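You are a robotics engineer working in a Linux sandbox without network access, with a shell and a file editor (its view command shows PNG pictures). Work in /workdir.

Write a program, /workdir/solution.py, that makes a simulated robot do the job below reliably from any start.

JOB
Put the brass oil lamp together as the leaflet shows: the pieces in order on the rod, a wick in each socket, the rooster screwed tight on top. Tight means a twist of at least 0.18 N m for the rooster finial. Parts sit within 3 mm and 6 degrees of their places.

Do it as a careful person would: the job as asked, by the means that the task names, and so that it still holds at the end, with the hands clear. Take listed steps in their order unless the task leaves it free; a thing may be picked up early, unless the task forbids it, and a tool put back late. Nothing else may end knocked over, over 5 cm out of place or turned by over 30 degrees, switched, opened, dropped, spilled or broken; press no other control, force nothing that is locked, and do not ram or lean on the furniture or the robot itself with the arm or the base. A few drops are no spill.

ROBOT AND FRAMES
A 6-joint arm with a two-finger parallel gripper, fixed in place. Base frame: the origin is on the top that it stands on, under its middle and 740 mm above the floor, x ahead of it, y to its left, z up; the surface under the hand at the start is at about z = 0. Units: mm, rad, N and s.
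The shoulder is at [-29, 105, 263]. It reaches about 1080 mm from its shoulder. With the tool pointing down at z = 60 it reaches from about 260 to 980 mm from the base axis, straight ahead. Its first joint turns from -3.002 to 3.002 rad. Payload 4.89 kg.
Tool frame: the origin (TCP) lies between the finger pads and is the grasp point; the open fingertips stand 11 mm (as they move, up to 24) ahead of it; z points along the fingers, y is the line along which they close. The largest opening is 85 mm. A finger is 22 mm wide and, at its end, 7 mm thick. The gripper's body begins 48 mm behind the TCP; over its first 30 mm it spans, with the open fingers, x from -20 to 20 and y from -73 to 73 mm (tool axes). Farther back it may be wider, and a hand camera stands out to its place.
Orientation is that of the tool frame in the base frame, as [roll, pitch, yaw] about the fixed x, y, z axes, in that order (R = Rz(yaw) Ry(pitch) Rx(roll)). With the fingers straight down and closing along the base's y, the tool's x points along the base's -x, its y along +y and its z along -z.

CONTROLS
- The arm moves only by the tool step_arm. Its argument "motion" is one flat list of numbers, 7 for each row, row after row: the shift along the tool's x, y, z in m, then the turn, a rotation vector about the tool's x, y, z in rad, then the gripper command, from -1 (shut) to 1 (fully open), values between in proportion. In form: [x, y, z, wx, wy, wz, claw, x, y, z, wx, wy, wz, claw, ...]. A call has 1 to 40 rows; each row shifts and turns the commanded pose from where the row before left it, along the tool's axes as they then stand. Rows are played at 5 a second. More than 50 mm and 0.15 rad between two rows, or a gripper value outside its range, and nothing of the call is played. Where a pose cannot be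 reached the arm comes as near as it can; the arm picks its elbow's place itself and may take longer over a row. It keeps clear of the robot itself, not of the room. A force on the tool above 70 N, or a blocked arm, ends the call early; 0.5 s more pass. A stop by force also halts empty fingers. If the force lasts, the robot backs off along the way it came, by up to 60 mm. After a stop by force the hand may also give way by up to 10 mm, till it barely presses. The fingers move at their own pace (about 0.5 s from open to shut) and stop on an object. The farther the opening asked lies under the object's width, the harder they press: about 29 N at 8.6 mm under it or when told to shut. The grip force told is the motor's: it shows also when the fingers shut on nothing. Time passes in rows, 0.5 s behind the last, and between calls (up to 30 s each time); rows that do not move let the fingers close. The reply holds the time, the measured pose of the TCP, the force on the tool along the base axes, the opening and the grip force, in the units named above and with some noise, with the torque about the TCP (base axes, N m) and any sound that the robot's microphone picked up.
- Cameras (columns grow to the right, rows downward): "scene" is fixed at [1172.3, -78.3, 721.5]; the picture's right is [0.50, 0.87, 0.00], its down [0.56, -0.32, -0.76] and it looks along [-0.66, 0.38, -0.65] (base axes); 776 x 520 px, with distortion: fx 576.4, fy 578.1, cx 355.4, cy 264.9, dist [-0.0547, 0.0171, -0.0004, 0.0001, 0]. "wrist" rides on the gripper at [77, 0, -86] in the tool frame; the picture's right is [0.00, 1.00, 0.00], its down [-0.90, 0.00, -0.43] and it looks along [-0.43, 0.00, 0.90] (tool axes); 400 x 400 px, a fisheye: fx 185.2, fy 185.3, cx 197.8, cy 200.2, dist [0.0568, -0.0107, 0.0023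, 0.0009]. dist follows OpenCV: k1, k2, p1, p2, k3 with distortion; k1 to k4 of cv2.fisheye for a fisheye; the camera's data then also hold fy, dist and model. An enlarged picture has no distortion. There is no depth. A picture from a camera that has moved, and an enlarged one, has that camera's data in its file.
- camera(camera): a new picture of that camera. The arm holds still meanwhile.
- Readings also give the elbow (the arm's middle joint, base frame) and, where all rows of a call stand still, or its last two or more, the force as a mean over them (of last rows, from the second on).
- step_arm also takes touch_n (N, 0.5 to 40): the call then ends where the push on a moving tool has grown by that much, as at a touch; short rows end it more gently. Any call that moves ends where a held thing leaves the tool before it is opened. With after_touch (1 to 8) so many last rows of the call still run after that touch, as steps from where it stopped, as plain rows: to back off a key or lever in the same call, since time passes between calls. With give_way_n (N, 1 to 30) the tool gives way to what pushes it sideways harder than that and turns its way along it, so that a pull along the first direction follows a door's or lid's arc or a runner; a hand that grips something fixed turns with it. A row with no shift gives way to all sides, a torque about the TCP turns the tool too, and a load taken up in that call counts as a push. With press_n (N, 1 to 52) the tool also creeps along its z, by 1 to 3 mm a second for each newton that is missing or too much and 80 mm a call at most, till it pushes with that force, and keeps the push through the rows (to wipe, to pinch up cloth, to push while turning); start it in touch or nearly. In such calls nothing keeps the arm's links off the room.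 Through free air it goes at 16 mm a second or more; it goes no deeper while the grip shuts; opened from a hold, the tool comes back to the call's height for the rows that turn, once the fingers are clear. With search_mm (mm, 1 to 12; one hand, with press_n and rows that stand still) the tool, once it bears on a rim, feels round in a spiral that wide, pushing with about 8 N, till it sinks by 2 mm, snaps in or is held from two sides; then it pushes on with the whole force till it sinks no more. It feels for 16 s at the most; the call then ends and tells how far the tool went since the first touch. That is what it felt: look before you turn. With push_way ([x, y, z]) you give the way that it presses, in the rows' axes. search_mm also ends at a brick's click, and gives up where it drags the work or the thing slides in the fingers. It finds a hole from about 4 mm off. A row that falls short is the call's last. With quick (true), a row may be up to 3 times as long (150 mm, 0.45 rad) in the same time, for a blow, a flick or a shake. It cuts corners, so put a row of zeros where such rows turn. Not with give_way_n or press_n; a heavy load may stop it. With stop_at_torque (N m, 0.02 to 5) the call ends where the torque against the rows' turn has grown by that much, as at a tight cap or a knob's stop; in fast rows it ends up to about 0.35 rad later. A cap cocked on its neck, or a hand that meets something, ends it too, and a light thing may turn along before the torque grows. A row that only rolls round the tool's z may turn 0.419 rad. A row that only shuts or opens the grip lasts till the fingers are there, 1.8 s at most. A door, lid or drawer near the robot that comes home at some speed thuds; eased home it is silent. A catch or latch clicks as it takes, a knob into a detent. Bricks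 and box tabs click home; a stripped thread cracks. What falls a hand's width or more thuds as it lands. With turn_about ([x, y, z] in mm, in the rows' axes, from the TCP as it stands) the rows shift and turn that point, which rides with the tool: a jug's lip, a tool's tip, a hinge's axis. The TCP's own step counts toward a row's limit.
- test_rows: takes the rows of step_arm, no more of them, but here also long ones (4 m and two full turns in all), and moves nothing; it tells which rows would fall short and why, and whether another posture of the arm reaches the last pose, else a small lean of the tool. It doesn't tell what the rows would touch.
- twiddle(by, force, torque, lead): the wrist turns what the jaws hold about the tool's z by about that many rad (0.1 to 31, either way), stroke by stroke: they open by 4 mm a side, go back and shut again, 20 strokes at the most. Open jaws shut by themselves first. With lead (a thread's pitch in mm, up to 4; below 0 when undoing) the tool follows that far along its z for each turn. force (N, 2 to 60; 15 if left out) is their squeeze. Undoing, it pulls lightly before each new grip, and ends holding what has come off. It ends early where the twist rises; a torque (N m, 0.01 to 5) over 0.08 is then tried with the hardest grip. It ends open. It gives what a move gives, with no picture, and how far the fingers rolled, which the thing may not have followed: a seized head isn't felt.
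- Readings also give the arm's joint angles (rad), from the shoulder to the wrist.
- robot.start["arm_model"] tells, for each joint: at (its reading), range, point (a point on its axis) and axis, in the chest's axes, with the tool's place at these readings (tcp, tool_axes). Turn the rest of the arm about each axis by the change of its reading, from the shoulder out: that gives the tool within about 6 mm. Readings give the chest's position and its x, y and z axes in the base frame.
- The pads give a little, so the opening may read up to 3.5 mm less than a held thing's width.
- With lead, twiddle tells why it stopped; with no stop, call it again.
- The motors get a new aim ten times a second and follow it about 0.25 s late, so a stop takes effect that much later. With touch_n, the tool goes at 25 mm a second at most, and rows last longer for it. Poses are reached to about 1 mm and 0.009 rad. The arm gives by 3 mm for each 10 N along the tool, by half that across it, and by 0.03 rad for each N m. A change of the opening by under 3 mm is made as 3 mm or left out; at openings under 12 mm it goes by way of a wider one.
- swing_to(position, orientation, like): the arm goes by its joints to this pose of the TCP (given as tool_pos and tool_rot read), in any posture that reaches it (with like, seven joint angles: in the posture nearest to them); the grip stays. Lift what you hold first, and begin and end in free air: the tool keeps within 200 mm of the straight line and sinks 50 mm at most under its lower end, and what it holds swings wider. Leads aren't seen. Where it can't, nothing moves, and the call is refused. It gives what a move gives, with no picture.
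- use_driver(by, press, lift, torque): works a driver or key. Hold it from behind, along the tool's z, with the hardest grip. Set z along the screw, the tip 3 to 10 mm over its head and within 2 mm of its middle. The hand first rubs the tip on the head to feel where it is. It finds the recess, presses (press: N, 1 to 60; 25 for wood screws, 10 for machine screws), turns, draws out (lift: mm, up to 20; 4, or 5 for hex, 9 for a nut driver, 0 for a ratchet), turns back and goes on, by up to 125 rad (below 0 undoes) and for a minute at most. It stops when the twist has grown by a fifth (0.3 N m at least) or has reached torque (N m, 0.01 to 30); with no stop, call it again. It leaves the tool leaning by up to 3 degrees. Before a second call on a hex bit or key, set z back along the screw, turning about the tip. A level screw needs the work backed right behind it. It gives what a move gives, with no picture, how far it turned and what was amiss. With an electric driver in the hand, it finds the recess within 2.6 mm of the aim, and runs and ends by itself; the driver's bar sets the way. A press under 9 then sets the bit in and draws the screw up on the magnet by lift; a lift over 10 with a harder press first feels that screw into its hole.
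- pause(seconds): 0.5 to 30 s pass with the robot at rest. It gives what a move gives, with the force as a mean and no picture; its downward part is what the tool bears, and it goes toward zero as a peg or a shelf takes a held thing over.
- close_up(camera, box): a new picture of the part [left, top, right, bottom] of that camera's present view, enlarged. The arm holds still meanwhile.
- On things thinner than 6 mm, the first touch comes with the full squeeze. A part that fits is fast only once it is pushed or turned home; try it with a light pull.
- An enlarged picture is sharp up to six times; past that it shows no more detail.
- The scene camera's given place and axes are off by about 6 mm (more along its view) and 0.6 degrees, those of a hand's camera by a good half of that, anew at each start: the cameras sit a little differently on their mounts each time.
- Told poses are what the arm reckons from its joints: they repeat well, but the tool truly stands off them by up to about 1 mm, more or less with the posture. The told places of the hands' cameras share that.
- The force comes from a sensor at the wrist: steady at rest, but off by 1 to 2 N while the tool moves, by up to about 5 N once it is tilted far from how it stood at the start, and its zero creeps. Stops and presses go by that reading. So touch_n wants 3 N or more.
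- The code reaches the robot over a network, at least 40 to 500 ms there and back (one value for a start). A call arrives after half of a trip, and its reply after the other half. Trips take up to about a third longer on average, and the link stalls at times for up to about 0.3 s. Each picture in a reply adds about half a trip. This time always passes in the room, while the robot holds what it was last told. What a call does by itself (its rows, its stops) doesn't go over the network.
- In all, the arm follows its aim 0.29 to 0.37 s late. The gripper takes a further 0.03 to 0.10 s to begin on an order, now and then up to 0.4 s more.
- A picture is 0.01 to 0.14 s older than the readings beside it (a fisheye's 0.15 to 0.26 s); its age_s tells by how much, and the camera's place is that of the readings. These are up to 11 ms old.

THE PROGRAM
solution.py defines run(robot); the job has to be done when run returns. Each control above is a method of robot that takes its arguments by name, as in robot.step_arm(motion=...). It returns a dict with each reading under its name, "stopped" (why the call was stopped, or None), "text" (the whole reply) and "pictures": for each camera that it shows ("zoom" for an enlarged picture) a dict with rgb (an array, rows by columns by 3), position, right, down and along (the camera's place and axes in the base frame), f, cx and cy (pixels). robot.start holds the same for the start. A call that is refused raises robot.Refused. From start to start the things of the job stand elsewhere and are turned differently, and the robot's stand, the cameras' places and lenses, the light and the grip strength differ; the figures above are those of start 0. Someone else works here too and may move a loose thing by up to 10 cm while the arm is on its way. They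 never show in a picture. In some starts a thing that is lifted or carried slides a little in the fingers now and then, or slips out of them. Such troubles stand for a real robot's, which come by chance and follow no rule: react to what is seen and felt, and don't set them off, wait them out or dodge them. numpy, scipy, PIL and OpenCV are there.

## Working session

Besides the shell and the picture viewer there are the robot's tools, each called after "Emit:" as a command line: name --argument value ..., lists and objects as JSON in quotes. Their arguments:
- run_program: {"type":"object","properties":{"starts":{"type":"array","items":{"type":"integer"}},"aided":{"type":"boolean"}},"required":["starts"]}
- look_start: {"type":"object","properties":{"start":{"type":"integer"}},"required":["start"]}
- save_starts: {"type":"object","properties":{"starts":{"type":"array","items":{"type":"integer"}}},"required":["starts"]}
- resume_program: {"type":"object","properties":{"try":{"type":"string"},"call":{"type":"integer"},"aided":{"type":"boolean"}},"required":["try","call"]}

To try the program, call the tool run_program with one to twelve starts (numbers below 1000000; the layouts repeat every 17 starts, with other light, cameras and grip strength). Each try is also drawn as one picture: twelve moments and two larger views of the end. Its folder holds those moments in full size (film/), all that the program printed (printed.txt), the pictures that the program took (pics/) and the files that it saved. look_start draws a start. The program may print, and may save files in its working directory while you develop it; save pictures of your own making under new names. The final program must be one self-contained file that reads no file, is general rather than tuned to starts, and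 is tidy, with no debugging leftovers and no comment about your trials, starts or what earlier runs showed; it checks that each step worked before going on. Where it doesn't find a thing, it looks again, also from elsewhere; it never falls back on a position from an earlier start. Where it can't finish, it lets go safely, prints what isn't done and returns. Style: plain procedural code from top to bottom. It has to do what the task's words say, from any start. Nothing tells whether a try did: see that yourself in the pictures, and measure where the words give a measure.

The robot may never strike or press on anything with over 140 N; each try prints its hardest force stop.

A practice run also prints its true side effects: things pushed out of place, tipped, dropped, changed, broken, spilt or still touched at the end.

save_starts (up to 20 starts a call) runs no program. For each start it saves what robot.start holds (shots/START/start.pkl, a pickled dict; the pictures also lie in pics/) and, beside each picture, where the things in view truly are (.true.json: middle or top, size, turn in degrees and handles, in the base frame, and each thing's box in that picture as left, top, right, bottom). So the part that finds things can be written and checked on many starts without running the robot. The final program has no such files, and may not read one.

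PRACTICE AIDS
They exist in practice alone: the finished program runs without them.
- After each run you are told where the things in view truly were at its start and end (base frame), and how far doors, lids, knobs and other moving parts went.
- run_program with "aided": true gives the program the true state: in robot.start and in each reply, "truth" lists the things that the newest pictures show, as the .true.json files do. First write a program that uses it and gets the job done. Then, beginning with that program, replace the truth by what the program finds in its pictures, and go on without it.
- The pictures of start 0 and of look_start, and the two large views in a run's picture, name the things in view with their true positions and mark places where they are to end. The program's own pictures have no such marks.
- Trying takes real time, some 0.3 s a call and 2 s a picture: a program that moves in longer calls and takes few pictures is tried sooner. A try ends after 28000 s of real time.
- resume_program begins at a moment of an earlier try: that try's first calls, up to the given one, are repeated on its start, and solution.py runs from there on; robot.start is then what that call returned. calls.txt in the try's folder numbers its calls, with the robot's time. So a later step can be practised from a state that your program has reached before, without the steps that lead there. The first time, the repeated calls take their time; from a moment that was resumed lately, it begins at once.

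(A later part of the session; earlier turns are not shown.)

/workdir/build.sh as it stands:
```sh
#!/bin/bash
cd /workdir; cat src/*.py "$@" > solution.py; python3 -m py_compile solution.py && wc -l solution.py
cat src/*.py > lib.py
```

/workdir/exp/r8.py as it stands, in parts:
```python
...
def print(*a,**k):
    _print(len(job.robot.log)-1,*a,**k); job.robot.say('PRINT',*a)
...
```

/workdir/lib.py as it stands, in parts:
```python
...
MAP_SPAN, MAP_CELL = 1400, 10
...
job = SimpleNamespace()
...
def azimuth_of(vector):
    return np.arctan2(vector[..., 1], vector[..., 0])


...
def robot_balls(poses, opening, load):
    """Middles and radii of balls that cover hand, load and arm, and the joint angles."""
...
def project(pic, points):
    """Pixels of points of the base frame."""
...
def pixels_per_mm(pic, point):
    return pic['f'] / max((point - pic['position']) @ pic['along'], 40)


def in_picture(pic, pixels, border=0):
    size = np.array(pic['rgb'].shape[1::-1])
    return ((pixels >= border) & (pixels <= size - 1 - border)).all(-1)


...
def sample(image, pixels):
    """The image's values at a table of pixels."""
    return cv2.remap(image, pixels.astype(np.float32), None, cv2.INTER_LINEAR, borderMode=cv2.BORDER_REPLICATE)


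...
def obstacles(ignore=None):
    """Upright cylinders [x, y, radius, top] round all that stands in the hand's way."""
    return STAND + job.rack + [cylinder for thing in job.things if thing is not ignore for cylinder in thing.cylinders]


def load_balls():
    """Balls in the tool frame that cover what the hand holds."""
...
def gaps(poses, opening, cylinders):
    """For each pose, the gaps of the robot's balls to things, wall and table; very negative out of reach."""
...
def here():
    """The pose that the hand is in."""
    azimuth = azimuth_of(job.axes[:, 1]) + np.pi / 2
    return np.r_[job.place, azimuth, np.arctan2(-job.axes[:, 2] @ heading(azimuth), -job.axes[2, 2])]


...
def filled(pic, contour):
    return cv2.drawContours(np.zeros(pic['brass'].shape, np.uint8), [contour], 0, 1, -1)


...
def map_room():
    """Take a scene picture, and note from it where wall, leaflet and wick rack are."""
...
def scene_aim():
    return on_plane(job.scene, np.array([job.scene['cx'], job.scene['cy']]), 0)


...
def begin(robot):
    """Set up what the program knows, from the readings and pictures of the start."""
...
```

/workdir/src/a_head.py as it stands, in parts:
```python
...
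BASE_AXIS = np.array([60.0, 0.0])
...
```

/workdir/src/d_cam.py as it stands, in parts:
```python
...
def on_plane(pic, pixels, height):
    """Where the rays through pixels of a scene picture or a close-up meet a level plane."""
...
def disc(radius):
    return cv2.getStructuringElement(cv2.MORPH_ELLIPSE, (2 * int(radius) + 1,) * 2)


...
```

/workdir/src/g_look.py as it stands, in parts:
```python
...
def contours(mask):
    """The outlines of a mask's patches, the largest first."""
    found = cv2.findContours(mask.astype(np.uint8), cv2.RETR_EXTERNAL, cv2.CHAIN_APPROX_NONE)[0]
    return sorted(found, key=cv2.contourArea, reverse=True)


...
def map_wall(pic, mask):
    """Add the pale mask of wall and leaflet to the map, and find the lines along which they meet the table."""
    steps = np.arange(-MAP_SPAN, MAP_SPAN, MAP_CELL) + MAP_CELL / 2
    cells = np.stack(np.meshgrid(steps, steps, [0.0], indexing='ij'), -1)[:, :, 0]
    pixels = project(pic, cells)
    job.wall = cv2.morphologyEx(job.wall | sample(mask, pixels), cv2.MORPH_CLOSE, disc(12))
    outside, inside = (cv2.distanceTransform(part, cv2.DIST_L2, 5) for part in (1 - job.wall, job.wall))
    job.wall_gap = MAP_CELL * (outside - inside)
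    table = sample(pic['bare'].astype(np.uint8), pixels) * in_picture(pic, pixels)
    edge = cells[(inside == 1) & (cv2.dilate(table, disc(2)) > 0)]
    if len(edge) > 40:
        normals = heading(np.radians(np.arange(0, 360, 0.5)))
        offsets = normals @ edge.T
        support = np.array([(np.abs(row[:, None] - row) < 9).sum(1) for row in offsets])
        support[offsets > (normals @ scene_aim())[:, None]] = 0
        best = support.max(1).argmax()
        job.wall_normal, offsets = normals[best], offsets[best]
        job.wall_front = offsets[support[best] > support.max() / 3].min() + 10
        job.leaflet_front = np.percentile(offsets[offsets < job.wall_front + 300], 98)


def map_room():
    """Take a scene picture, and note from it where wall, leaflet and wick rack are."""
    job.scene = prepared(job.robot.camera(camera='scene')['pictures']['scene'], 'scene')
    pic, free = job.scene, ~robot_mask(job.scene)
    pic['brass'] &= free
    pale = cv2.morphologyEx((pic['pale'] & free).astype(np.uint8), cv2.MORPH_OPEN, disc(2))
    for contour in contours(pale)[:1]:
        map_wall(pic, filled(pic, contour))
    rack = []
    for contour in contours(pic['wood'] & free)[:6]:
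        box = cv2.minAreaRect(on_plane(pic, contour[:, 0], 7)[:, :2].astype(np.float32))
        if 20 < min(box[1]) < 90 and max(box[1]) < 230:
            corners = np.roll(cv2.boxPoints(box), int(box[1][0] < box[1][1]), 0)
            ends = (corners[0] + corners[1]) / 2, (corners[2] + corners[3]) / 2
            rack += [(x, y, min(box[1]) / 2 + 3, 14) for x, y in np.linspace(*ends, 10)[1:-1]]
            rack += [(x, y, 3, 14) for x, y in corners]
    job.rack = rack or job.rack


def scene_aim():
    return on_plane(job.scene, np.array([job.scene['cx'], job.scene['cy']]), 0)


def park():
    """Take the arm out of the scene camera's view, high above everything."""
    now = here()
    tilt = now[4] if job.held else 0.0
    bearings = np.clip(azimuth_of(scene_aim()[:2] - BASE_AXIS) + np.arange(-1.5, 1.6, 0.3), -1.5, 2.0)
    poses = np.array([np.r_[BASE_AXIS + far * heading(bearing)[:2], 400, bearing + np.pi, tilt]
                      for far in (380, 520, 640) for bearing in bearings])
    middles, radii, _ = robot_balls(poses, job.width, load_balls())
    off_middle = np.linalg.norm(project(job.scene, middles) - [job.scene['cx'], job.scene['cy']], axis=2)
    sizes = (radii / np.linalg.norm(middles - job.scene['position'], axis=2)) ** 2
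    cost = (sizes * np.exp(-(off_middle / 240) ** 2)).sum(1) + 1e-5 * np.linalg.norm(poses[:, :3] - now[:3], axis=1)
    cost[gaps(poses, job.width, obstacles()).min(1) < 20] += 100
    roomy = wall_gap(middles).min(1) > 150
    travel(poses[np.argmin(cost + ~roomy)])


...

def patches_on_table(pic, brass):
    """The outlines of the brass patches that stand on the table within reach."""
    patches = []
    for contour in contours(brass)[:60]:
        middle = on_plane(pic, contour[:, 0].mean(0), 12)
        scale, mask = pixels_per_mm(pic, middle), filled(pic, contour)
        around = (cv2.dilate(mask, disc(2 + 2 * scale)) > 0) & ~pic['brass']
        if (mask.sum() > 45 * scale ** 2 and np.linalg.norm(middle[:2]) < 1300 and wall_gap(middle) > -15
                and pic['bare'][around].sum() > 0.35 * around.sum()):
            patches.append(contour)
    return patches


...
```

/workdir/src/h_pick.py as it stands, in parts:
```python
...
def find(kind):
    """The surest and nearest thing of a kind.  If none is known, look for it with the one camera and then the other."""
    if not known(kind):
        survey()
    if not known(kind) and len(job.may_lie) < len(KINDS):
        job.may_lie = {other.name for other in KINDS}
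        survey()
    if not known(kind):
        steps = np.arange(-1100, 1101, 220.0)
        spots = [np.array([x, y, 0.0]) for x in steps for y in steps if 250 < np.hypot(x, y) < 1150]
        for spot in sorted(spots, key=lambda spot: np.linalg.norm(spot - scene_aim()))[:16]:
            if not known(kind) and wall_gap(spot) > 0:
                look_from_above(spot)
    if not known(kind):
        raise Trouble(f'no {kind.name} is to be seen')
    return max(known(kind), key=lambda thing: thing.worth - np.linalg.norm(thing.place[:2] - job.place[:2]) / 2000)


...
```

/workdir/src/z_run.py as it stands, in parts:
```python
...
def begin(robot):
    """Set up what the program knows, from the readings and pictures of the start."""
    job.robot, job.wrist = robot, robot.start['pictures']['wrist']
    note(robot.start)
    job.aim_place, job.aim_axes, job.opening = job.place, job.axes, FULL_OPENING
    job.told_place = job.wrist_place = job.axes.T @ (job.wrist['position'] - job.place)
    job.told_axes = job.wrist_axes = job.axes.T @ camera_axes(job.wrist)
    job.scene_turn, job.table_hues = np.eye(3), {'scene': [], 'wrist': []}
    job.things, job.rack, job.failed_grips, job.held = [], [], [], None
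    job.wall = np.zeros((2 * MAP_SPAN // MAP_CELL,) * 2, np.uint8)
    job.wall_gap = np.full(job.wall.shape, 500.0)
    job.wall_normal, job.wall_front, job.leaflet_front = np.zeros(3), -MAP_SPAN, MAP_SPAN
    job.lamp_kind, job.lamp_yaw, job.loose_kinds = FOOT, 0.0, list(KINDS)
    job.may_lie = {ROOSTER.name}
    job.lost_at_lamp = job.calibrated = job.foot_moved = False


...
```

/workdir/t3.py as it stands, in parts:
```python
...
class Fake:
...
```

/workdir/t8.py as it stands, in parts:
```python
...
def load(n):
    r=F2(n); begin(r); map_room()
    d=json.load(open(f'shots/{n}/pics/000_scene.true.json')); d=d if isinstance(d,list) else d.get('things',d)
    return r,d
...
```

Emit:
run_program --starts '[1000,1001,1007,1010,1013,1020,1024,1032]' --aided true

```text
start 1000: the program ran to its end; ended at 42 s after 24 calls; force stops 0; side effects: none; picture: runs/028_start1000/film.png
truly, at the start (base frame, mm): oil lamp foot middle [298.0, -536.0, 119.0], turned 178.0 degrees; tall baluster middle [226.0, -372.0, 24.0], turned 161.0 degrees; flat lamp collar middle [28.0, -625.0, 7.0], turned -127.0 degrees; large oil dish middle [401.0, -272.0, 14.0], turned 90.0 degrees; ball bead middle [244.0, -309.0, 13.0], turned 85.0 degrees; waisted baluster middle [399.0, -404.0, 16.0], turned 113.0 degrees; small oil dish middle [599.0, -700.0, 12.0], turned 164.0 degrees; cone bead middle [228.0, -101.0, 10.0], turned -107.0 degrees; lamp wick middle [345.0, -423.0, 18.0], turned 121.0 degrees; lamp wick middle [321.0, -686.0, 18.0], turned -145.0 degrees; lamp wick middle [544.0, -609.0, 18.0], turned -40.0 degrees; lamp wick middle [481.0, -616.0, 18.0], turned 142.0 degrees; lamp wick middle [181.0, -625.0, 18.0], turned -88.0 degrees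; rooster finial middle [432.0, -544.0, 10.0], turned -126.0 degrees; wick rack middle [420.0, -700.0, 7.0], turned -90.0 degrees
truly, at the end (base frame, mm): oil lamp foot middle [298.0, -536.0, 119.0], turned 178.0 degrees; tall baluster middle [226.0, -372.0, 24.0], turned 161.0 degrees; flat lamp collar middle [28.0, -625.0, 7.0], turned -127.0 degrees; large oil dish middle [401.0, -272.0, 14.0], turned 90.0 degrees; ball bead middle [244.0, -309.0, 13.0], turned 85.0 degrees; waisted baluster middle [399.0, -404.0, 16.0], turned 113.0 degrees; small oil dish middle [599.0, -700.0, 12.0], turned 164.0 degrees; cone bead middle [228.0, -101.0, 10.0], turned -107.0 degrees; lamp wick middle [345.0, -423.0, 18.0], turned 121.0 degrees; lamp wick middle [321.0, -686.0, 18.0], turned -145.0 degrees; lamp wick middle [544.0, -609.0, 18.0], turned -40.0 degrees; lamp wick middle [481.0, -616.0, 18.0], turned 142.0 degrees; lamp wick middle [181.0, -625.0, 18.0], turned -88.0 degrees; rooster finial middle [432.0, -544.0, 10.0], turned -126.0 degrees
24 True turn 0.009 lamp:0/0.5 tall baluster MISSED(waisted baluster 2) flat:2/0.5 large:10/0.6 ball:2/0.6 waisted:3/0.7 small:4/0.4 cone:4/0.7 wick:2/0.6 wick:2/0.5 wick:4/0.6 wick:1/0.4 wick:1/0.4 rooster:13/0.4
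24 rack [ 74. 446.] 24

start 1001: the program ran to its end; ended at 47 s after 33 calls; force stops 0; side effects: none; picture: runs/028_start1001/film.png
truly, at the start (base frame, mm): oil lamp foot middle [311.0, -459.0, 119.0], turned 91.0 degrees; tall baluster middle [97.0, -395.0, 24.0], turned -8.0 degrees; flat lamp collar middle [246.0, -609.0, 7.0], turned -168.0 degrees; large oil dish middle [337.0, -179.0, 14.0], turned 109.0 degrees; ball bead middle [178.0, -412.0, 13.0], turned -52.0 degrees; waisted baluster middle [443.0, -476.0, 16.0], turned -101.0 degrees; small oil dish middle [279.0, -800.0, 12.0], turned -136.0 degrees; cone bead middle [149.0, -630.0, 10.0], turned -19.0 degrees; lamp wick middle [477.0, -416.0, 18.0], turned 149.0 degrees; lamp wick middle [105.0, -694.0, 18.0], turned 92.0 degrees; lamp wick middle [363.0, -361.0, 18.0], turned 135.0 degrees; lamp wick middle [595.0, -581.0, 18.0], turned 74.0 degrees; lamp wick middle [366.0, -709.0, 18.0], turned -149.0 degrees; rooster finial middle [41.0, -673.0, 10.0], turned -81.0 degrees
truly, at the end (base frame, mm): oil lamp foot middle [311.0, -459.0, 119.0], turned 91.0 degrees; tall baluster middle [97.0, -395.0, 24.0], turned -8.0 degrees; flat lamp collar middle [246.0, -609.0, 7.0], turned -168.0 degrees; large oil dish middle [337.0, -179.0, 14.0], turned 109.0 degrees; ball bead middle [178.0, -412.0, 13.0], turned -52.0 degrees; waisted baluster middle [443.0, -476.0, 16.0], turned -101.0 degrees; small oil dish middle [279.0, -800.0, 12.0], turned -136.0 degrees; cone bead middle [149.0, -630.0, 10.0], turned -19.0 degrees; lamp wick middle [477.0, -416.0, 18.0], turned 149.0 degrees; lamp wick middle [105.0, -694.0, 18.0], turned 92.0 degrees; lamp wick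 middle [363.0, -361.0, 18.0], turned 135.0 degrees; lamp wick middle [595.0, -581.0, 18.0], turned 74.0 degrees; lamp wick middle [366.0, -709.0, 18.0], turned -149.0 degrees; rooster finial middle [41.0, -673.0, 10.0], turned -81.0 degrees; lamp leaflet middle [542.0, -174.0, 133.0], turned -89.0 degrees
33 True turn 0.012 lamp:2/0.6 tall:2/0.7 flat:0/0.6 large:5/0.5 ball:2/0.8 waisted:1/0.8 small:3/0.8 cone:1/0.8 wick:2/0.5 wick:3/0.5 wick:1/0.7 wick:2/0.6 wick:0/0.6 rooster:17/0.6
33 leaflet front 95 wall -198 [-1.    0.02  0.  ]
33 rack [-283.  207.] 24

start 1007: the program ran to its end; ended at 29 s after 31 calls; force stops 0; side effects: none; picture: runs/028_start1007/film.png
truly, at the start (base frame, mm): oil lamp foot middle [612.0, -185.0, 119.0], turned -41.0 degrees; tall baluster middle [500.0, -358.0, 24.0], turned 35.0 degrees; flat lamp collar middle [708.0, -588.0, 7.0], turned 106.0 degrees; large oil dish middle [359.0, 39.0, 14.0], turned 82.0 degrees; ball bead middle [428.0, -161.0, 13.0], turned -89.0 degrees; waisted baluster middle [875.0, -226.0, 16.0], turned 50.0 degrees; small oil dish middle [868.0, -517.0, 12.0], turned 59.0 degrees; cone bead middle [578.0, -65.0, 10.0], turned 39.0 degrees; lamp wick middle [769.0, -488.0, 18.0], turned 79.0 degrees; lamp wick middle [873.0, -408.0, 18.0], turned 175.0 degrees; lamp wick middle [641.0, -66.0, 18.0], turned -43.0 degrees; lamp wick middle [731.0, -476.0, 18.0], turned 41.0 degrees; lamp wick middle [685.0, -298.0, 18.0], turned 155.0 degrees; rooster finial middle [896.0, -127.0, 10.0], turned -41.0 degrees
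truly, at the end (base frame, mm): oil lamp foot middle [612.0, -185.0, 119.0], turned -41.0 degrees; tall baluster middle [500.0, -358.0, 24.0], turned 35.0 degrees; flat lamp collar middle [708.0, -588.0, 7.0], turned 106.0 degrees; large oil dish middle [359.0, 39.0, 14.0], turned 82.0 degrees; ball bead middle [428.0, -161.0, 13.0], turned -89.0 degrees; waisted baluster middle [875.0, -226.0, 16.0], turned 50.0 degrees; small oil dish middle [868.0, -517.0, 12.0], turned 59.0 degrees; cone bead middle [578.0, -65.0, 10.0], turned 39.0 degrees; lamp wick middle [769.0, -488.0, 18.0], turned 79.0 degrees; lamp wick middle [873.0, -408.0, 18.0], turned 175.0 degrees; lamp wick middle [641.0, -66.0, 18.0], turned -43.0 degrees; lamp wick middle [731.0, -476.0, 18.0], turned 41.0 degrees; lamp wick middle [685.0, -298.0, 18.0], turned 155.0 degrees; rooster finial middle [896.0, -127.0, 10.0], turned -41.0 degrees; lamp leaflet middle [556.0, 191.0, 133.0], turned -52.0 degrees
31 True turn 0.007 lamp:0/0.9 tall:3/0.8 flat:3/0.7 large:8/0.8 ball:1/0.7 waisted:3/0.9 small:2/1.0 cone:1/0.9 wick:3/0.5 wick:4/0.5 wick:2/0.5 wick:3/0.6 wick:1/0.5 rooster:19/0.6
31 leaflet front 123 wall -133 [-0.69 -0.73  0.  ]
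31 rack [-269. -353.] 48

start 1010: the program ran to its end; ended at 31 s after 26 calls; force stops 0; side effects: none; picture: runs/028_start1010/film.png
truly, at the start (base frame, mm): oil lamp foot middle [568.0, 282.0, 119.0], turned 165.0 degrees; tall baluster middle [668.0, 74.0, 24.0], turned -153.0 degrees; flat lamp collar middle [449.0, 105.0, 7.0], turned -67.0 degrees; large oil dish middle [238.0, 269.0, 14.0], turned 152.0 degrees; ball bead middle [388.0, -5.0, 13.0], turned 141.0 degrees; waisted baluster middle [791.0, 203.0, 16.0], turned -72.0 degrees; small oil dish middle [932.0, 347.0, 12.0], turned -123.0 degrees; cone bead middle [450.0, 307.0, 10.0], turned -96.0 degrees; lamp wick middle [671.0, 129.0, 18.0], turned 155.0 degrees; lamp wick middle [916.0, 258.0, 18.0], turned -4.0 degrees; lamp wick middle [520.0, 90.0, 18.0], turned 173.0 degrees; lamp wick middle [701.0, 155.0, 18.0], turned -89.0 degrees; lamp wick middle [823.0, 142.0, 18.0], turned 88.0 degrees; rooster finial middle [560.0, 474.0, 10.0], turned -138.0 degrees; wick rack middle [750.0, 370.0, 7.0], turned 0.0 degrees
truly, at the end (base frame, mm): oil lamp foot middle [568.0, 282.0, 119.0], turned 165.0 degrees; tall baluster middle [668.0, 74.0, 24.0], turned -153.0 degrees; flat lamp collar middle [449.0, 105.0, 7.0], turned -67.0 degrees; large oil dish middle [238.0, 269.0, 14.0], turned 152.0 degrees; ball bead middle [388.0, -5.0, 13.0], turned 141.0 degrees; waisted baluster middle [791.0, 203.0, 16.0], turned -72.0 degrees; small oil dish middle [932.0, 347.0, 12.0], turned -123.0 degrees; cone bead middle [450.0, 307.0, 10.0], turned -96.0 degrees; lamp wick middle [671.0, 129.0, 18.0], turned 155.0 degrees; lamp wick middle [916.0, 258.0,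 18.0], turned -4.0 degrees; lamp wick middle [520.0, 90.0, 18.0], turned 173.0 degrees; lamp wick middle [701.0, 155.0, 18.0], turned -89.0 degrees; lamp wick middle [823.0, 142.0, 18.0], turned 88.0 degrees; rooster finial middle [560.0, 474.0, 10.0], turned -138.0 degrees
26 True turn 0.007 lamp:3/0.9 tall:3/0.5 flat:4/0.5 large:7/0.7 ball:4/0.8 waisted:2/0.8 small:4/0.9 cone:3/0.9 wick:2/0.3 wick:1/0.5 wick:4/0.3 wick:3/0.3 wick:2/0.4 rooster:15/0.6
26 rack [ 20. -10.] 48
26 leaflet front 105 wall -172 [-0.03 -1.    0.  ]

start 1013: the program ran to its end; ended at 29 s after 30 calls; force stops 0; side effects: none; picture: runs/028_start1013/film.png
truly, at the start (base frame, mm): oil lamp foot middle [801.0, -205.0, 119.0], turned -68.0 degrees; tall baluster middle [816.0, 64.0, 24.0], turned 178.0 degrees; flat lamp collar middle [1068.0, -28.0, 7.0], turned 75.0 degrees; large oil dish middle [555.0, -91.0, 14.0], turned -21.0 degrees; ball bead middle [626.0, 45.0, 13.0], turned 62.0 degrees; waisted baluster middle [973.0, -166.0, 16.0], turned 107.0 degrees; small oil dish middle [1076.0, -191.0, 12.0], turned 58.0 degrees; cone bead middle [792.0, -72.0, 10.0], turned -112.0 degrees; lamp wick middle [853.0, -45.0, 18.0], turned 161.0 degrees; lamp wick middle [767.0, 26.0, 18.0], turned -120.0 degrees; lamp wick middle [811.0, -16.0, 18.0], turned -15.0 degrees; lamp wick middle [908.0, 54.0, 18.0], turned 23.0 degrees; lamp wick middle [933.0, 20.0, 18.0], turned -110.0 degrees; rooster finial middle [895.0, 216.0, 10.0], turned 94.0 degrees
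truly, at the end (base frame, mm): oil lamp foot middle [801.0, -205.0, 119.0], turned -68.0 degrees; tall baluster middle [816.0, 64.0, 24.0], turned 178.0 degrees; flat lamp collar middle [1068.0, -28.0, 7.0], turned 75.0 degrees; large oil dish middle [555.0, -91.0, 14.0], turned -21.0 degrees; ball bead middle [626.0, 45.0, 13.0], turned 62.0 degrees; waisted baluster middle [973.0, -166.0, 16.0], turned 107.0 degrees; small oil dish middle [1076.0, -191.0, 12.0], turned 58.0 degrees; cone bead middle [792.0, -72.0, 10.0], turned -112.0 degrees; lamp wick middle [853.0, -45.0, 18.0], turned 161.0 degrees; lamp wick middle [767.0, 26.0, 18.0], turned -120.0 degrees; lamp wick middle [811.0, -16.0, 18.0], turned -15.0 degrees; lamp wick middle [908.0, 54.0, 18.0], turned 23.0 degrees; lamp wick middle [933.0, 20.0, 18.0], turned -110.0 degrees; rooster finial middle [895.0, 216.0, 10.0], turned 94.0 degrees
30 True turn 0.005 lamp:3/0.7 tall:0/0.6 flat:3/0.5 large:6/0.6 ball:1/0.8 waisted:3/0.7 small:7/0.9 cone:1/0.8 wick:1/0.7 wick:1/0.7 wick:1/0.7 wick:2/0.6 wick:2/0.6 rooster:16/0.5

start 1020: the program ran to its end; ended at 23 s after 22 calls; force stops 0; side effects: none; picture: runs/028_start1020/film.png
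truly, at the start (base frame, mm): oil lamp foot middle [500.0, 315.0, 119.0], turned 0.0 degrees; tall baluster middle [328.0, 290.0, 24.0], turned -16.0 degrees; flat lamp collar middle [457.0, 438.0, 7.0], turned 156.0 degrees; large oil dish middle [244.0, 412.0, 14.0], turned 85.0 degrees; ball bead middle [330.0, 58.0, 13.0], turned -45.0 degrees; waisted baluster middle [319.0, 147.0, 16.0], turned 93.0 degrees; small oil dish middle [856.0, 320.0, 12.0], turned -18.0 degrees; cone bead middle [215.0, 234.0, 10.0], turned 146.0 degrees; lamp wick middle [721.0, 227.0, 18.0], turned 145.0 degrees; lamp wick middle [520.0, 166.0, 18.0], turned -19.0 degrees; lamp wick middle [547.0, 200.0, 18.0], turned 159.0 degrees; lamp wick middle [654.0, 311.0, 18.0], turned -144.0 degrees; rooster finial middle [562.0, 569.0, 10.0], turned 91.0 degrees; lamp leaflet middle [230.0, 604.0, 133.0], turned 0.0 degrees; wick rack middle [700.0, 420.0, 7.0], turned 0.0 degrees
truly, at the end (base frame, mm): oil lamp foot middle [500.0, 315.0, 119.0], turned 0.0 degrees; tall baluster middle [328.0, 290.0, 24.0], turned -16.0 degrees; flat lamp collar middle [457.0, 438.0, 7.0], turned 156.0 degrees; large oil dish middle [244.0, 412.0, 14.0], turned 85.0 degrees; ball bead middle [330.0, 58.0, 13.0], turned -45.0 degrees; waisted baluster middle [319.0, 147.0, 16.0], turned 93.0 degrees; small oil dish middle [856.0, 320.0, 12.0], turned -18.0 degrees; cone bead middle [215.0, 234.0, 10.0], turned 146.0 degrees; lamp wick middle [618.0, 201.0, 18.0], turned 31.0 degrees; lamp wick middle [721.0, 227.0, 18.0], turned 145.0 degrees; lamp wick middle [520.0, 166.0, 18.0], turned -19.0 degrees; lamp wick middle [547.0, 200.0, 18.0], turned 159.0 degrees; lamp wick middle [654.0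, 311.0, 18.0], turned -144.0 degrees; rooster finial middle [562.0, 569.0, 10.0], turned 91.0 degrees
22 True turn 0.004 lamp:1/0.9 tall:1/0.8 flat:2/0.9 large:7/0.7 ball:2/0.9 waisted:3/0.9 small:6/0.8 cone:3/0.9 wick:1/0.6 wick:1/0.5 wick:0/0.6 wick:1/0.7 rooster:19/0.8 wick:1/0.5
22 leaflet front 99 wall -116 [ 0.01 -1.    0.  ]
22 rack [ 651. -561.] 24

start 1024: the program ran to its end; ended at 26 s after 31 calls; force stops 0; side effects: none; picture: runs/028_start1024/film.png
truly, at the start (base frame, mm): oil lamp foot middle [612.0, -185.0, 119.0], turned -41.0 degrees; tall baluster middle [500.0, -358.0, 24.0], turned 35.0 degrees; flat lamp collar middle [708.0, -588.0, 7.0], turned 106.0 degrees; large oil dish middle [359.0, 39.0, 14.0], turned 82.0 degrees; ball bead middle [428.0, -161.0, 13.0], turned -89.0 degrees; waisted baluster middle [875.0, -226.0, 16.0], turned 50.0 degrees; small oil dish middle [868.0, -517.0, 12.0], turned 59.0 degrees; cone bead middle [578.0, -65.0, 10.0], turned 39.0 degrees; lamp wick middle [769.0, -488.0, 18.0], turned 79.0 degrees; lamp wick middle [873.0, -408.0, 18.0], turned 175.0 degrees; lamp wick middle [641.0, -66.0, 18.0], turned -43.0 degrees; lamp wick middle [731.0, -476.0, 18.0], turned 41.0 degrees; lamp wick middle [685.0, -298.0, 18.0], turned 155.0 degrees; rooster finial middle [896.0, -127.0, 10.0], turned -41.0 degrees; lamp leaflet middle [556.0, 191.0, 133.0], turned -52.0 degrees; wick rack middle [792.0, -269.0, 7.0], turned -45.0 degrees
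truly, at the end (base frame, mm): oil lamp foot middle [612.0, -185.0, 119.0], turned -41.0 degrees; tall baluster middle [500.0, -358.0, 24.0], turned 35.0 degrees; flat lamp collar middle [708.0, -588.0, 7.0], turned 106.0 degrees; large oil dish middle [359.0, 39.0, 14.0], turned 82.0 degrees; ball bead middle [428.0, -161.0, 13.0], turned -89.0 degrees; waisted baluster middle [875.0, -226.0, 16.0], turned 50.0 degrees; small oil dish middle [868.0, -517.0, 12.0], turned 59.0 degrees; cone bead middle [578.0, -65.0, 10.0], turned 39.0 degrees; lamp wick middle [769.0, -488.0, 18.0], turned 79.0 degrees; lamp wick middle [873.0, -408.0, 18.0], turned 175.0 degrees; lamp wick middle [641.0, -66.0, 18.0], turned -43.0 degrees; lamp wick middle [731.0, -476.0, 18.0], turned 41.0 degrees; lamp wick middle [685.0, -298.0, 18.0], turned 155.0 degrees; rooster finial middle [896.0, -127.0, 10.0], turned -41.0 degrees; lamp leaflet middle [556.0, 191.0, 133.0], turned -52.0 degrees
31 True turn 0.005 lamp:2/0.9 tall:1/0.7 flat:1/0.6 large:3/0.6 ball:2/0.8 waisted:2/0.9 small:2/1.0 cone:3/0.9 wick:1/0.7 wick:2/0.7 wick:2/0.7 wick:2/0.7 wick:1/0.6 rooster:16/0.6
31 leaflet front 106 wall -141 [-0.71 -0.71  0.  ]
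31 rack [0. 1.] 12

start 1032: the program crashed; ended at 39 s after 26 calls; force stops 0; side effects: none; picture: runs/028_start1032/film.png
truly, at the start (base frame, mm): oil lamp foot middle [584.0, -196.0, 119.0], turned -43.0 degrees; tall baluster middle [381.0, -274.0, 24.0], turned 108.0 degrees; flat lamp collar middle [868.0, -233.0, 7.0], turned -168.0 degrees; large oil dish middle [430.0, -54.0, 14.0], turned 86.0 degrees; ball bead middle [560.0, -322.0, 13.0], turned -127.0 degrees; waisted baluster middle [688.0, -394.0, 16.0], turned 28.0 degrees; small oil dish middle [752.0, -564.0, 12.0], turned -49.0 degrees; cone bead middle [428.0, -413.0, 10.0], turned 17.0 degrees; lamp wick middle [912.0, -423.0, 18.0], turned 15.0 degrees; lamp wick middle [913.0, -291.0, 18.0], turned 55.0 degrees; lamp wick middle [658.0, -317.0, 18.0], turned 174.0 degrees; lamp wick middle [639.0, -379.0, 18.0], turned -5.0 degrees; lamp wick middle [681.0, -279.0, 18.0], turned 7.0 degrees; rooster finial middle [680.0, -485.0, 10.0], turned 121.0 degrees; wick rack middle [792.0, -269.0, 7.0], turned -45.0 degrees
truly, at the end (base frame, mm): oil lamp foot middle [584.0, -196.0, 119.0], turned -43.0 degrees; tall baluster middle [381.0, -274.0, 24.0], turned 108.0 degrees; flat lamp collar middle [868.0, -233.0, 7.0], turned -168.0 degrees; large oil dish middle [430.0, -54.0, 14.0], turned 86.0 degrees; ball bead middle [560.0, -322.0, 13.0], turned -127.0 degrees; waisted baluster middle [688.0, -394.0, 16.0], turned 28.0 degrees; small oil dish middle [752.0, -564.0, 12.0], turned -49.0 degrees; cone bead middle [428.0, -413.0, 10.0], turned 17.0 degrees; lamp wick middle [912.0, -423.0, 18.0], turned 15.0 degrees; lamp wick middle [913.0, -291.0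, 18.0], turned 55.0 degrees; lamp wick middle [658.0, -317.0, 18.0], turned 174.0 degrees; lamp wick middle [639.0, -379.0, 18.0], turned -5.0 degrees; lamp wick middle [681.0, -279.0, 18.0], turned 7.0 degrees; rooster finial middle [680.0, -485.0, 10.0], turned 121.0 degrees
2 Trouble: there is no free way for the arm.
5 Trouble: there is no free way for the arm.
8 Trouble: there is no free way for the arm.
11 Trouble: there is no free way for the arm.
14 Trouble: there is no free way for the arm.
17 Trouble: there is no free way for the arm.
20 Trouble: there is no free way for the arm.
23 Trouble: there is no free way for the arm.
Traceback (most recent call last):
  File "solution.py", line 1763, in run
    c=np.array(t['centre']); near=min(job.things,key=lambda th:np.linalg.norm(th.middle[:2]-c[:2])); d=np.linalg.norm(near.middle[:2]-c[:2])
                                  ~~~^^^^^^^^^^^^^^^^^^^^^^^^^^^^^^^^^^^^^^^^^^^^^^^^^^^^^^^^^^^^^^
ValueError: min() iterable argument is empty
```

```bash
cd /workdir && cat t3.py; cat > t9.py <<'EOF'
from t3 import *
import lib as S
np.set_printoptions(precision=2,suppress=True,linewidth=220)
ims=[]
for n in map(int,sys.argv[1:]):
    r=Fake(n); begin(r); map_room(); pic=job.scene
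    d=json.load(open(f'shots/{n}/pics/000_scene.true.json')); d=d if isinstance(d,list) else d.get('things',d)
    T={t['name']:np.array(t['centre']) for t in d}
    txt=f'{n} L{n%17} normal {job.wall_normal} '
    if 'lamp leaflet' in T: c=T['lamp leaflet']; txt+=f"leaf {job.leaflet_front-c@job.wall_normal:.0f} wall {job.wall_front-c@job.wall_normal:.0f}"
    else: txt+=f'abs leaf {job.leaflet_front:.0f} wall {job.wall_front:.0f}'
    if 'wick rack' in T and job.rack: txt+=f" rack {len(job.rack)} {np.linalg.norm(np.array(job.rack)[:,:2]-T['wick rack'][:2],axis=1).min():.0f}"
    else: txt+=f' rack {len(job.rack)}'
    txt+=f" start gap {gaps(here()[None],85,obstacles()).min():.0f} aim {scene_aim()}"
    print(txt)
    im=pic['rgb'][...,::-1].copy(); im[pic['bare']]//=2; im[pic['pale']]=im[pic['pale']]//2+np.uint8([100,0,0])
    W=np.dstack([job.wall*255]*3)[::-1,::-1].copy()
    for x,y,rad,_ in job.rack: cv2.circle(W,(int(279-(y+1400)/10),int(279-(x+1400)/10)),2,(0,0,255),-1)
    for k,c in T.items(): cv2.circle(W,(int(279-(c[1]+1400)/10),int(279-(c[0]+1400)/10)),2,(0,255,0) if 'leaf' not in k else (255,0,0),-1)
    ims.append(np.hstack([cv2.resize(im,(418,280)),W]))
while len(ims)%3: ims.append(ims[0]*0)
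cv2.imwrite('v/a.png',np.vstack([np.hstack(ims[i:i+3]) for i in range(0,len(ims),3)]))
EOF
python3 t9.py 1032 1000 1020 1026 1002 1007 1010 1001 1013
```

```text
import pickle,sys,time,numpy as np,cv2,json
import lib as S
from lib import *
class Fake:
    Refused=Exception
    def __init__(s,n):
        s.start=pickle.load(open(f'shots/{n}/start.pkl','rb')); s.p=np.array(s.start['tool_pos']); s.R=Rotation.from_euler('xyz',s.start['tool_rot']).as_matrix(); s.n=0
    def camera(s,camera): return dict(pictures={camera:dict(s.start['pictures'][camera])})
    def step_arm(s,motion,**k):
        for r in np.reshape(motion,(-1,7)):
            assert np.linalg.norm(r[:3])<=0.05 and np.linalg.norm(r[3:6])<=0.15
            s.p=s.p+s.R@r[:3]*1000; s.R=s.R@turned(r[3:6])
        return dict(tool_pos=s.p,tool_rot=Rotation.from_matrix(s.R).as_euler('xyz'),gripper_width=85.2,stopped=None)
    def close_up(s,camera,box):
        s.n+=1
        p=s.start['pictures'][camera]; z=776/(box[2]-box[0]); q={k:p[k] for k in('position','right','down','along')}
        q.update(f=p['f']*z,cx=(p['cx']-box[0])*z,cy=(p['cy']-box[1])*z)
        u,v=np.meshgrid(np.arange(776.),np.arange(519.)); P=p['position']+1000*(((u-q['cx'])/q['f'])[...,None]*p['right']+((v-q['cy'])/q['f'])[...,None]*p['down']+p['along'])
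        q['rgb']=cv2.remap(p['rgb'],project(p,P).astype('f4'),None,cv2.INTER_CUBIC); return dict(pictures=dict(zoom=q))
for n in map(int,sys.argv[1:] if __name__=="__main__" else []):
    r=Fake(n); t=time.time(); begin(r); map_room(); survey(); print(n,time.time()-t,r.n,here(),len(job.rack)); print([(t.kind.name,t.middle.round().tolist()) for t in job.things])
1032 L12 normal [0.81 0.58 0.  ] abs leaf 796 wall 503 rack 12 37 start gap -530 aim [566.93 101.89   0.  ]
1000 L14 normal [-1.   -0.01  0.  ] abs leaf -502 wall -716 rack 0 start gap 52 aim [ 490.83 -372.7     0.  ]
1020 L0 normal [ 0.02 -1.    0.  ] leaf 120 wall -93 rack 12 978 start gap 74 aim [313.15 389.4    0.  ]
1026 L6 normal [ 0.71 -0.7   0.  ] abs leaf -445 wall -737 rack 12 start gap 74 aim [126.78 574.47   0.  ]
1002 L16 normal [ 0.72 -0.69  0.  ] abs leaf -404 wall -636 rack 12 16 start gap 74 aim [ 88.81 577.89   0.  ]
1007 L4 normal [-0.7  -0.71  0.  ] abs leaf -388 wall -653 rack 60 start gap 75 aim [ 627.42 -160.43    0.  ]
1010 L7 normal [-0.03 -1.    0.  ] abs leaf -427 wall -704 rack 48 3 start gap 75 aim [568.9  269.03   0.  ]
1001 L15 normal [-1.    0.02  0.  ] abs leaf -444 wall -732 rack 36 start gap -16 aim [ 319.77 -380.94    0.  ]
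1013 L10 normal [-0.03 -1.    0.  ] abs leaf -185 wall -419 rack 24 start gap 75 aim [ 712.93 -103.86    0.  ]
```

View /workdir/v/a.png

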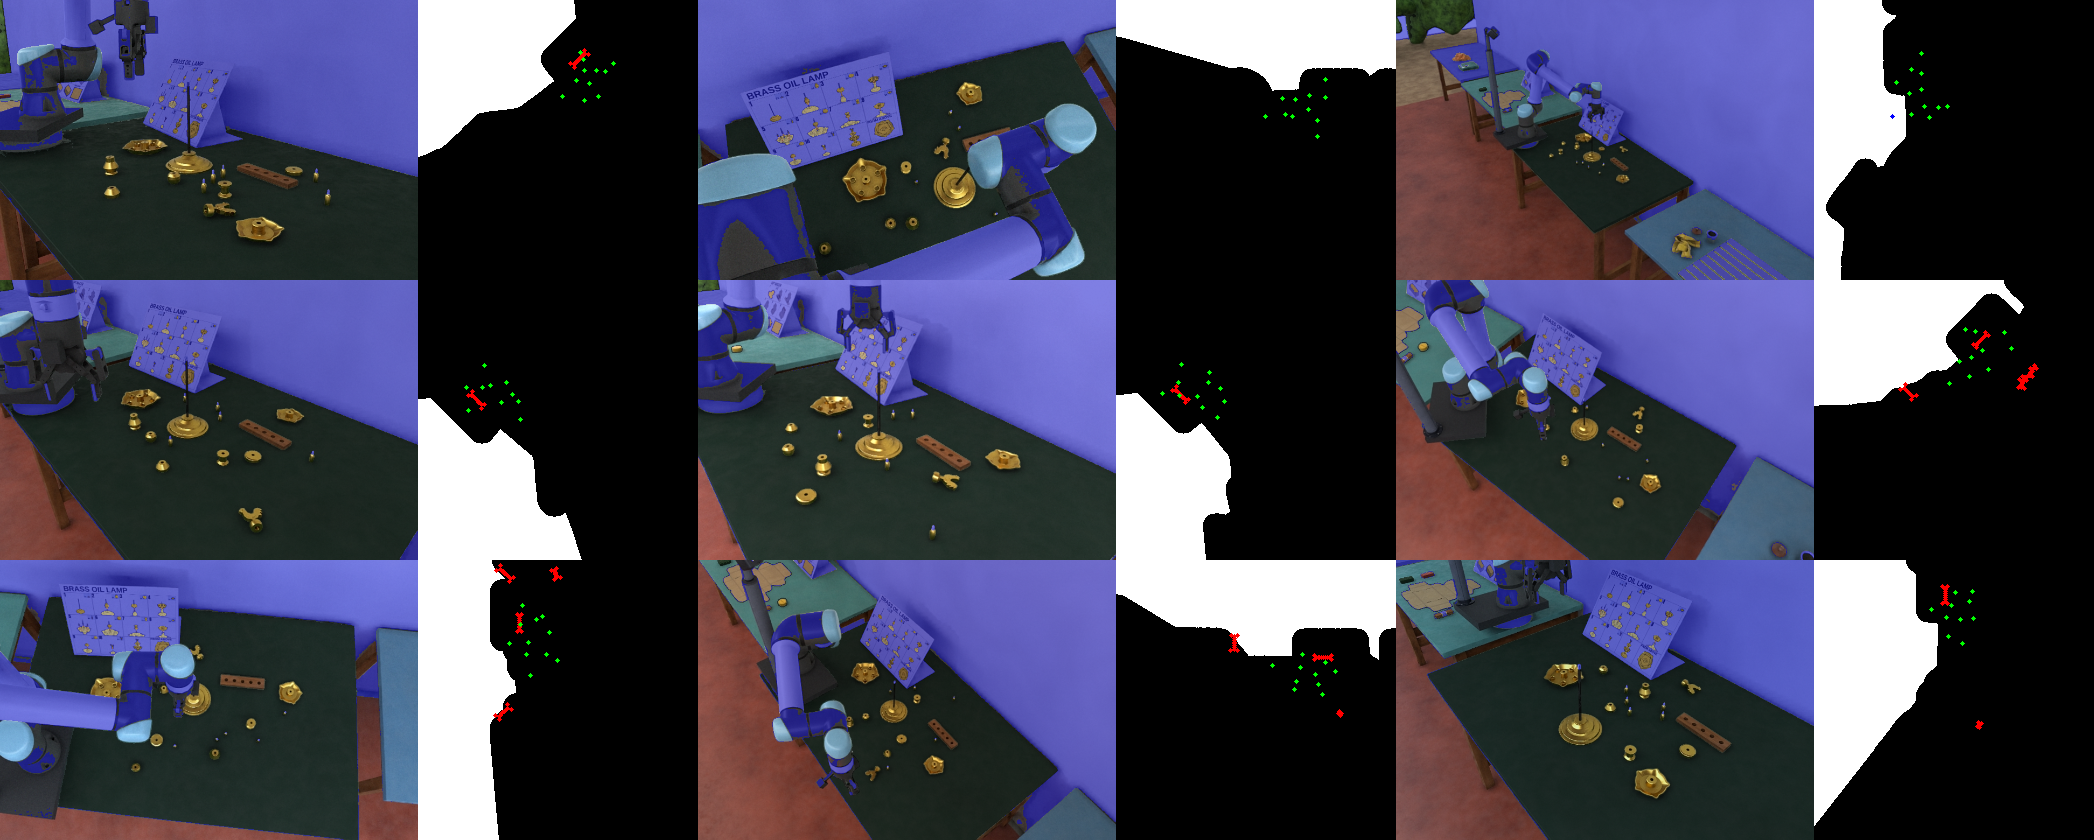

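```bash
cd /workdir && python3 - <<'EOF'
def sub(path, old, new, n=1):
    s=open(path).read(); assert s.count(old)>=1, (path, old); s=s.replace(old,new) if n==0 else s.replace(old,new,n); open(path,'w').write(s)
sub('src/g_look.py', """    edge = cells[(inside == 1) & (cv2.dilate(table, disc(2)) > 0)]
""", """    edge = cells[(inside == 1) & (cv2.dilate(table, disc(2)) > 0)]
    job.table_middle = np.median(cells[table > 0], 0) if table.any() else job.table_middle
""")
sub('src/g_look.py', "(normals @ scene_aim())", "(normals @ job.table_middle)")
sub('src/g_look.py', """def scene_aim():
    return on_plane(job.scene, np.array([job.scene['cx'], job.scene['cy']]), 0)


""", "")
sub('src/g_look.py', "azimuth_of(scene_aim()[:2] - BASE_AXIS)", "azimuth_of(job.table_middle[:2] - BASE_AXIS)")
sub('src/h_pick.py', "spot - scene_aim()", "spot - job.table_middle")
sub('src/z_run.py', "    job.wall = np.zeros(", "    job.table_middle, job.wall = job.place * [1, 1, 0], np.zeros(")
sub('src/g_look.py', """    for contour in contours(pic['wood'] & free)[:6]:
""", """    for contour in patches_on_table(pic, pic['wood'] & free, 0.6):
""")
sub('src/g_look.py', '''def patches_on_table(pic, brass):
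    """The outlines of the brass patches that stand on the table within reach."""
    patches = []
    for contour in contours(brass)[:60]:
''', '''def patches_on_table(pic, colour, bare_share=0.35):
    """The outlines of a mask's patches that are within reach and have enough bare table round them."""
    patches = []
    for contour in contours(colour)[:60]:
''')
sub('src/g_look.py', "> 0) & ~pic['brass']\n", "> 0) & ~(pic['brass'] | pic['wood'])\n")
sub('src/g_look.py', "> 0.35 * around.sum()", "> bare_share * around.sum()")
sub('t9.py','{scene_aim()}','{job.table_middle}')
EOF
./build.sh exp/dev.py exp/r8.py; python3 t9.py $(seq 1000 1039) | sort -k2,2V
```

```text
1769 solution.py
1003 L0 normal [ 0.01 -1.    0.  ] abs leaf -493 wall -706 rack 0 start gap 75 aim [545. 295.   0.]
1020 L0 normal [ 0.02 -1.    0.  ] leaf 120 wall -93 rack 0 start gap 74 aim [645. 235.   0.]
1037 L0 normal [ 0.01 -1.    0.  ] leaf 173 wall -105 rack 0 start gap 12 aim [535. 315.   0.]
1004 L1 normal [-0.71 -0.71  0.  ] leaf 102 wall -100 rack 0 start gap 75 aim [ 525. -245.    0.]
1021 L1 normal [-0.72 -0.69  0.  ] abs leaf -483 wall -710 rack 0 start gap 74 aim [ 545. -235.    0.]
1038 L1 normal [-0.68 -0.73  0.  ] abs leaf -452 wall -653 rack 0 start gap 75 aim [ 555. -245.    0.]
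1005 L2 normal [-0.02 -1.    0.  ] abs leaf -526 wall -753 rack 0 start gap 73 aim [645. 335.   0.]
1022 L2 normal [-0.03 -1.    0.  ] leaf 98 wall -149 rack 0 start gap 74 aim [615. 295.   0.]
1039 L2 normal [ 0.03 -1.    0.  ] abs leaf -471 wall -683 rack 0 start gap 74 aim [555. 275.   0.]
1006 L3 normal [ 0.06 -1.    0.  ] leaf 96 wall -105 rack 0 start gap 26 aim [475. 305.   0.]
1023 L3 normal [-0.03 -1.    0.  ] abs leaf -487 wall -760 rack 0 start gap 75 aim [575. 315.   0.]
1007 L4 normal [-0.7  -0.71  0.  ] abs leaf -388 wall -653 rack 0 start gap 75 aim [ 665. -355.    0.]
1024 L4 normal [-0.71 -0.71  0.  ] leaf 104 wall -141 rack 0 start gap 75 aim [ 595. -295.    0.]
1008 L5 normal [-1.   -0.01  0.  ] leaf 94 wall -131 rack 0 start gap 69 aim [ 315. -595.    0.]
1025 L5 normal [-1.   -0.03  0.  ] abs leaf -492 wall -719 rack 0 start gap -14 aim [ 335. -555.    0.]
1009 L6 normal [ 0.71 -0.71  0.  ] leaf 88 wall -206 rack 0 start gap 9 aim [185. 625.   0.]
1026 L6 normal [ 0.71 -0.7   0.  ] abs leaf -445 wall -737 rack 0 start gap 74 aim [205. 645.   0.]
1010 L7 normal [-0.03 -1.    0.  ] abs leaf -427 wall -704 rack 0 start gap 75 aim [755. 205.   0.]
1027 L7 normal [ 0.01 -1.    0.  ] abs leaf -443 wall -696 rack 0 start gap 74 aim [575. 255.   0.]
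1011 L8 normal [-1.   -0.05  0.  ] abs leaf -364 wall -577 rack 0 start gap -2 aim [ 195. -645.    0.]
1028 L8 normal [-1.   -0.05  0.  ] abs leaf -315 wall -579 rack 0 start gap -37 aim [ 205. -625.    0.]
1012 L9 normal [ 0.01 -1.    0.  ] abs leaf -491 wall -716 rack 0 start gap 73 aim [585. 335.   0.]
1029 L9 normal [ 0.02 -1.    0.  ] leaf 87 wall -138 rack 0 start gap -14 aim [615. 285.   0.]
1013 L10 normal [-0.03 -1.    0.  ] abs leaf -185 wall -419 rack 0 start gap 75 aim [785. -75.   0.]
1030 L10 normal [-0.06 -1.    0.  ] leaf 81 wall -159 rack 0 start gap 75 aim [745. -75.   0.]
1014 L11 normal [-0.03 -1.    0.  ] abs leaf -469 wall -733 rack 0 start gap 73 aim [605. 335.   0.]
1031 L11 normal [-0.02 -1.    0.  ] abs leaf -535 wall -754 rack 0 start gap 73 aim [575. 355.   0.]
1015 L12 normal [-0.71 -0.71  0.  ] leaf 99 wall -174 rack 0 start gap 75 aim [ 625. -255.    0.]
1032 L12 normal [-0.81 -0.58  0.  ] abs leaf -494 wall -501 rack 0 start gap 74 aim [ 545. -205.    0.]
1016 L13 normal [ 0.71 -0.71  0.  ] leaf 144 wall -109 rack 0 start gap -20 aim [315. 555.   0.]
1033 L13 normal [ 0.73 -0.69  0.  ] abs leaf -391 wall -604 rack 0 start gap 75 aim [295. 525.   0.]
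1000 L14 normal [-1.   -0.01  0.  ] abs leaf -502 wall -716 rack 0 start gap 52 aim [ 435. -615.    0.]
1017 L14 normal [-1.   -0.03  0.  ] abs leaf -490 wall -696 rack 0 start gap 74 aim [ 325. -535.    0.]
1034 L14 normal [-1.   -0.03  0.  ] abs leaf -503 wall -706 rack 0 start gap -15 aim [ 345. -545.    0.]
1001 L15 normal [-1.    0.02  0.  ] abs leaf -444 wall -732 rack 0 start gap -16 aim [ 325. -645.    0.]
1018 L15 normal [-1.    0.03  0.  ] abs leaf -454 wall -744 rack 0 start gap -21 aim [ 315. -525.    0.]
1035 L15 normal [-1.   -0.01  0.  ] leaf 86 wall -190 rack 0 start gap 73 aim [ 335. -585.    0.]
1002 L16 normal [ 0.72 -0.69  0.  ] abs leaf -404 wall -636 rack 0 start gap 74 aim [205. 495.   0.]
1019 L16 normal [ 0.72 -0.69  0.  ] leaf 140 wall -105 rack 0 start gap 70 aim [225. 535.   0.]
1036 L16 normal [ 0.71 -0.71  0.  ] leaf 147 wall -122 rack 0 start gap -16 aim [205. 545.   0.]
```

```bash
cd /workdir && cat > /tmp/q.py <<'EOF'
import sys; sys.path.insert(0,'/workdir')
from t3 import *
import lib as S
np.set_printoptions(precision=2,suppress=True,linewidth=220)
ims=[]
for n in (1032,1037,1016,1019,1028,1018):
    r=Fake(n); begin(r); map_room(); pic=job.scene
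    steps = np.arange(-MAP_SPAN, MAP_SPAN, MAP_CELL) + MAP_CELL / 2
    cells = np.stack(np.meshgrid(steps, steps, [0.0], indexing='ij'), -1)[:, :, 0]
    pixels = project(pic, cells); inside=cv2.distanceTransform(job.wall, cv2.DIST_L2, 5)
    table = sample(pic['bare'].astype(np.uint8), pixels) * in_picture(pic, pixels)
    W=np.dstack([job.wall*200,table*120,0*table]); W[(inside == 1) & (cv2.dilate(table, disc(2)) > 0)]=(0,0,255)
    W[abs(cells@job.wall_normal-job.wall_front)<4]=(0,255,255); W[abs(cells@job.wall_normal-job.leaflet_front)<4]=(255,255,0)
    M,R,J=robot_balls(here()[None],85,load_balls()); g=gaps(here()[None],85,obstacles())[0]; j=g.argmin(); print(n,g.min(),j//len(R),M[0,j%len(R)],R[j%len(R)],here())
    ims.append(np.hstack([cv2.resize(pic['rgb'][...,::-1],(560,375)),cv2.resize(W[::-1,::-1][:200,40:240],(375,375),interpolation=0)]))
    for c in contours(pic['wood'])[:8]:
        middle = on_plane(pic, c[:, 0].mean(0), 12); scale, mask = pixels_per_mm(pic, middle), filled(pic, c)
        around = (cv2.dilate(mask, disc(2 + 2 * scale)) > 0) & ~(pic['brass']|pic['wood']); print('   ',middle,round(mask.sum()/scale**2),round(pic['bare'][around].mean(),2))
cv2.imwrite('v/a.png',np.vstack([np.hstack(ims[i:i+2]) for i in range(0,len(ims),2)]))
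EOF
python3 /tmp/q.py
```

```text
1032 73.54865246979188 0 [194.77  41.58 470.9 ] 80.0 [ 485.1  -368.1   277.4     3.14   -0.  ]
    [ 354.48 -644.14   12.  ] 8260 0.21
    [ 801.99 -242.74   12.  ] 3693 0.17
    [ 457.76 -721.5    12.  ] 6 0.0
    [ 465.79 -725.96   12.  ] 8 0.0
    [ 461.45 -717.33   12.  ] 2 0.01
1037 12.288890288273137 1 [302.27 562.4  304.79] 7.5 [297.3  512.9  309.9    3.14  -0.  ]
    [-165.3   357.19   12.  ] 13413 0.08
    [1185.96  439.83   12.  ] 4446 0.0
    [699.41 406.58  12.  ] 6061 0.2
    [1147.62  376.57   12.  ] 6 0.0
1016 -19.74575622510565 1 [-223.4   619.47  441.6 ] 21.0 [-142.4   619.6   344.6     3.14   -0.  ]
    [ 642.48 1112.04   12.  ] 10566 0.03
    [312.55 755.98  12.  ] 6035 0.03
    [-330.21  164.03   12.  ] 8956 0.07
    [-394.12 -355.02   12.  ] 109 0.0
1019 69.72238478689621 0 [-74.74  19.45 687.32] 80.0 [ 76.9  476.1  353.8    3.14   0.  ]
    [468.67 146.4   12.  ] 4888 0.03
    [259.15 744.21  12.  ] 5224 0.18
    [-359.54  157.38   12.  ] 4755 0.05
    [556.08 253.85  12.  ] 199 0.0
    [551.02 226.17  12.  ] 102 0.0
    [570.64 264.65  12.  ] 18 0.0
    [580.75 221.6   12.  ] 3 0.0
    [556.37 221.74  12.  ] 3 0.0
1028 -37.04792705981552 0 [ -23.16 -219.1   575.76] 68.0 [   1.   -487.4   259.5     3.14   -0.  ]
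    [ 314.33 -748.12   12.  ] 6024 0.26
    [453.21 131.42  12.  ] 4357 0.07
    [-242.83 -412.19   12.  ] 767 0.12
    [-30.96 539.34  12.  ] 536 0.01
    [196.06 136.55  12.  ] 477 0.0
    [-167.8   408.67   12.  ] 361 0.0
    [ 24.19 544.22  12.  ] 324 0.0
    [-304.83 -642.77   12.  ] 3 0.0
1018 -20.61701355645404 0 [ -54.57 -262.23  577.32] 68.0 [-150.   -760.9   324.1     3.14    0.  ]
    [ 419.13 -698.52   12.  ] 5321 0.16
    [366.64 170.73  12.  ] 4537 0.09
```

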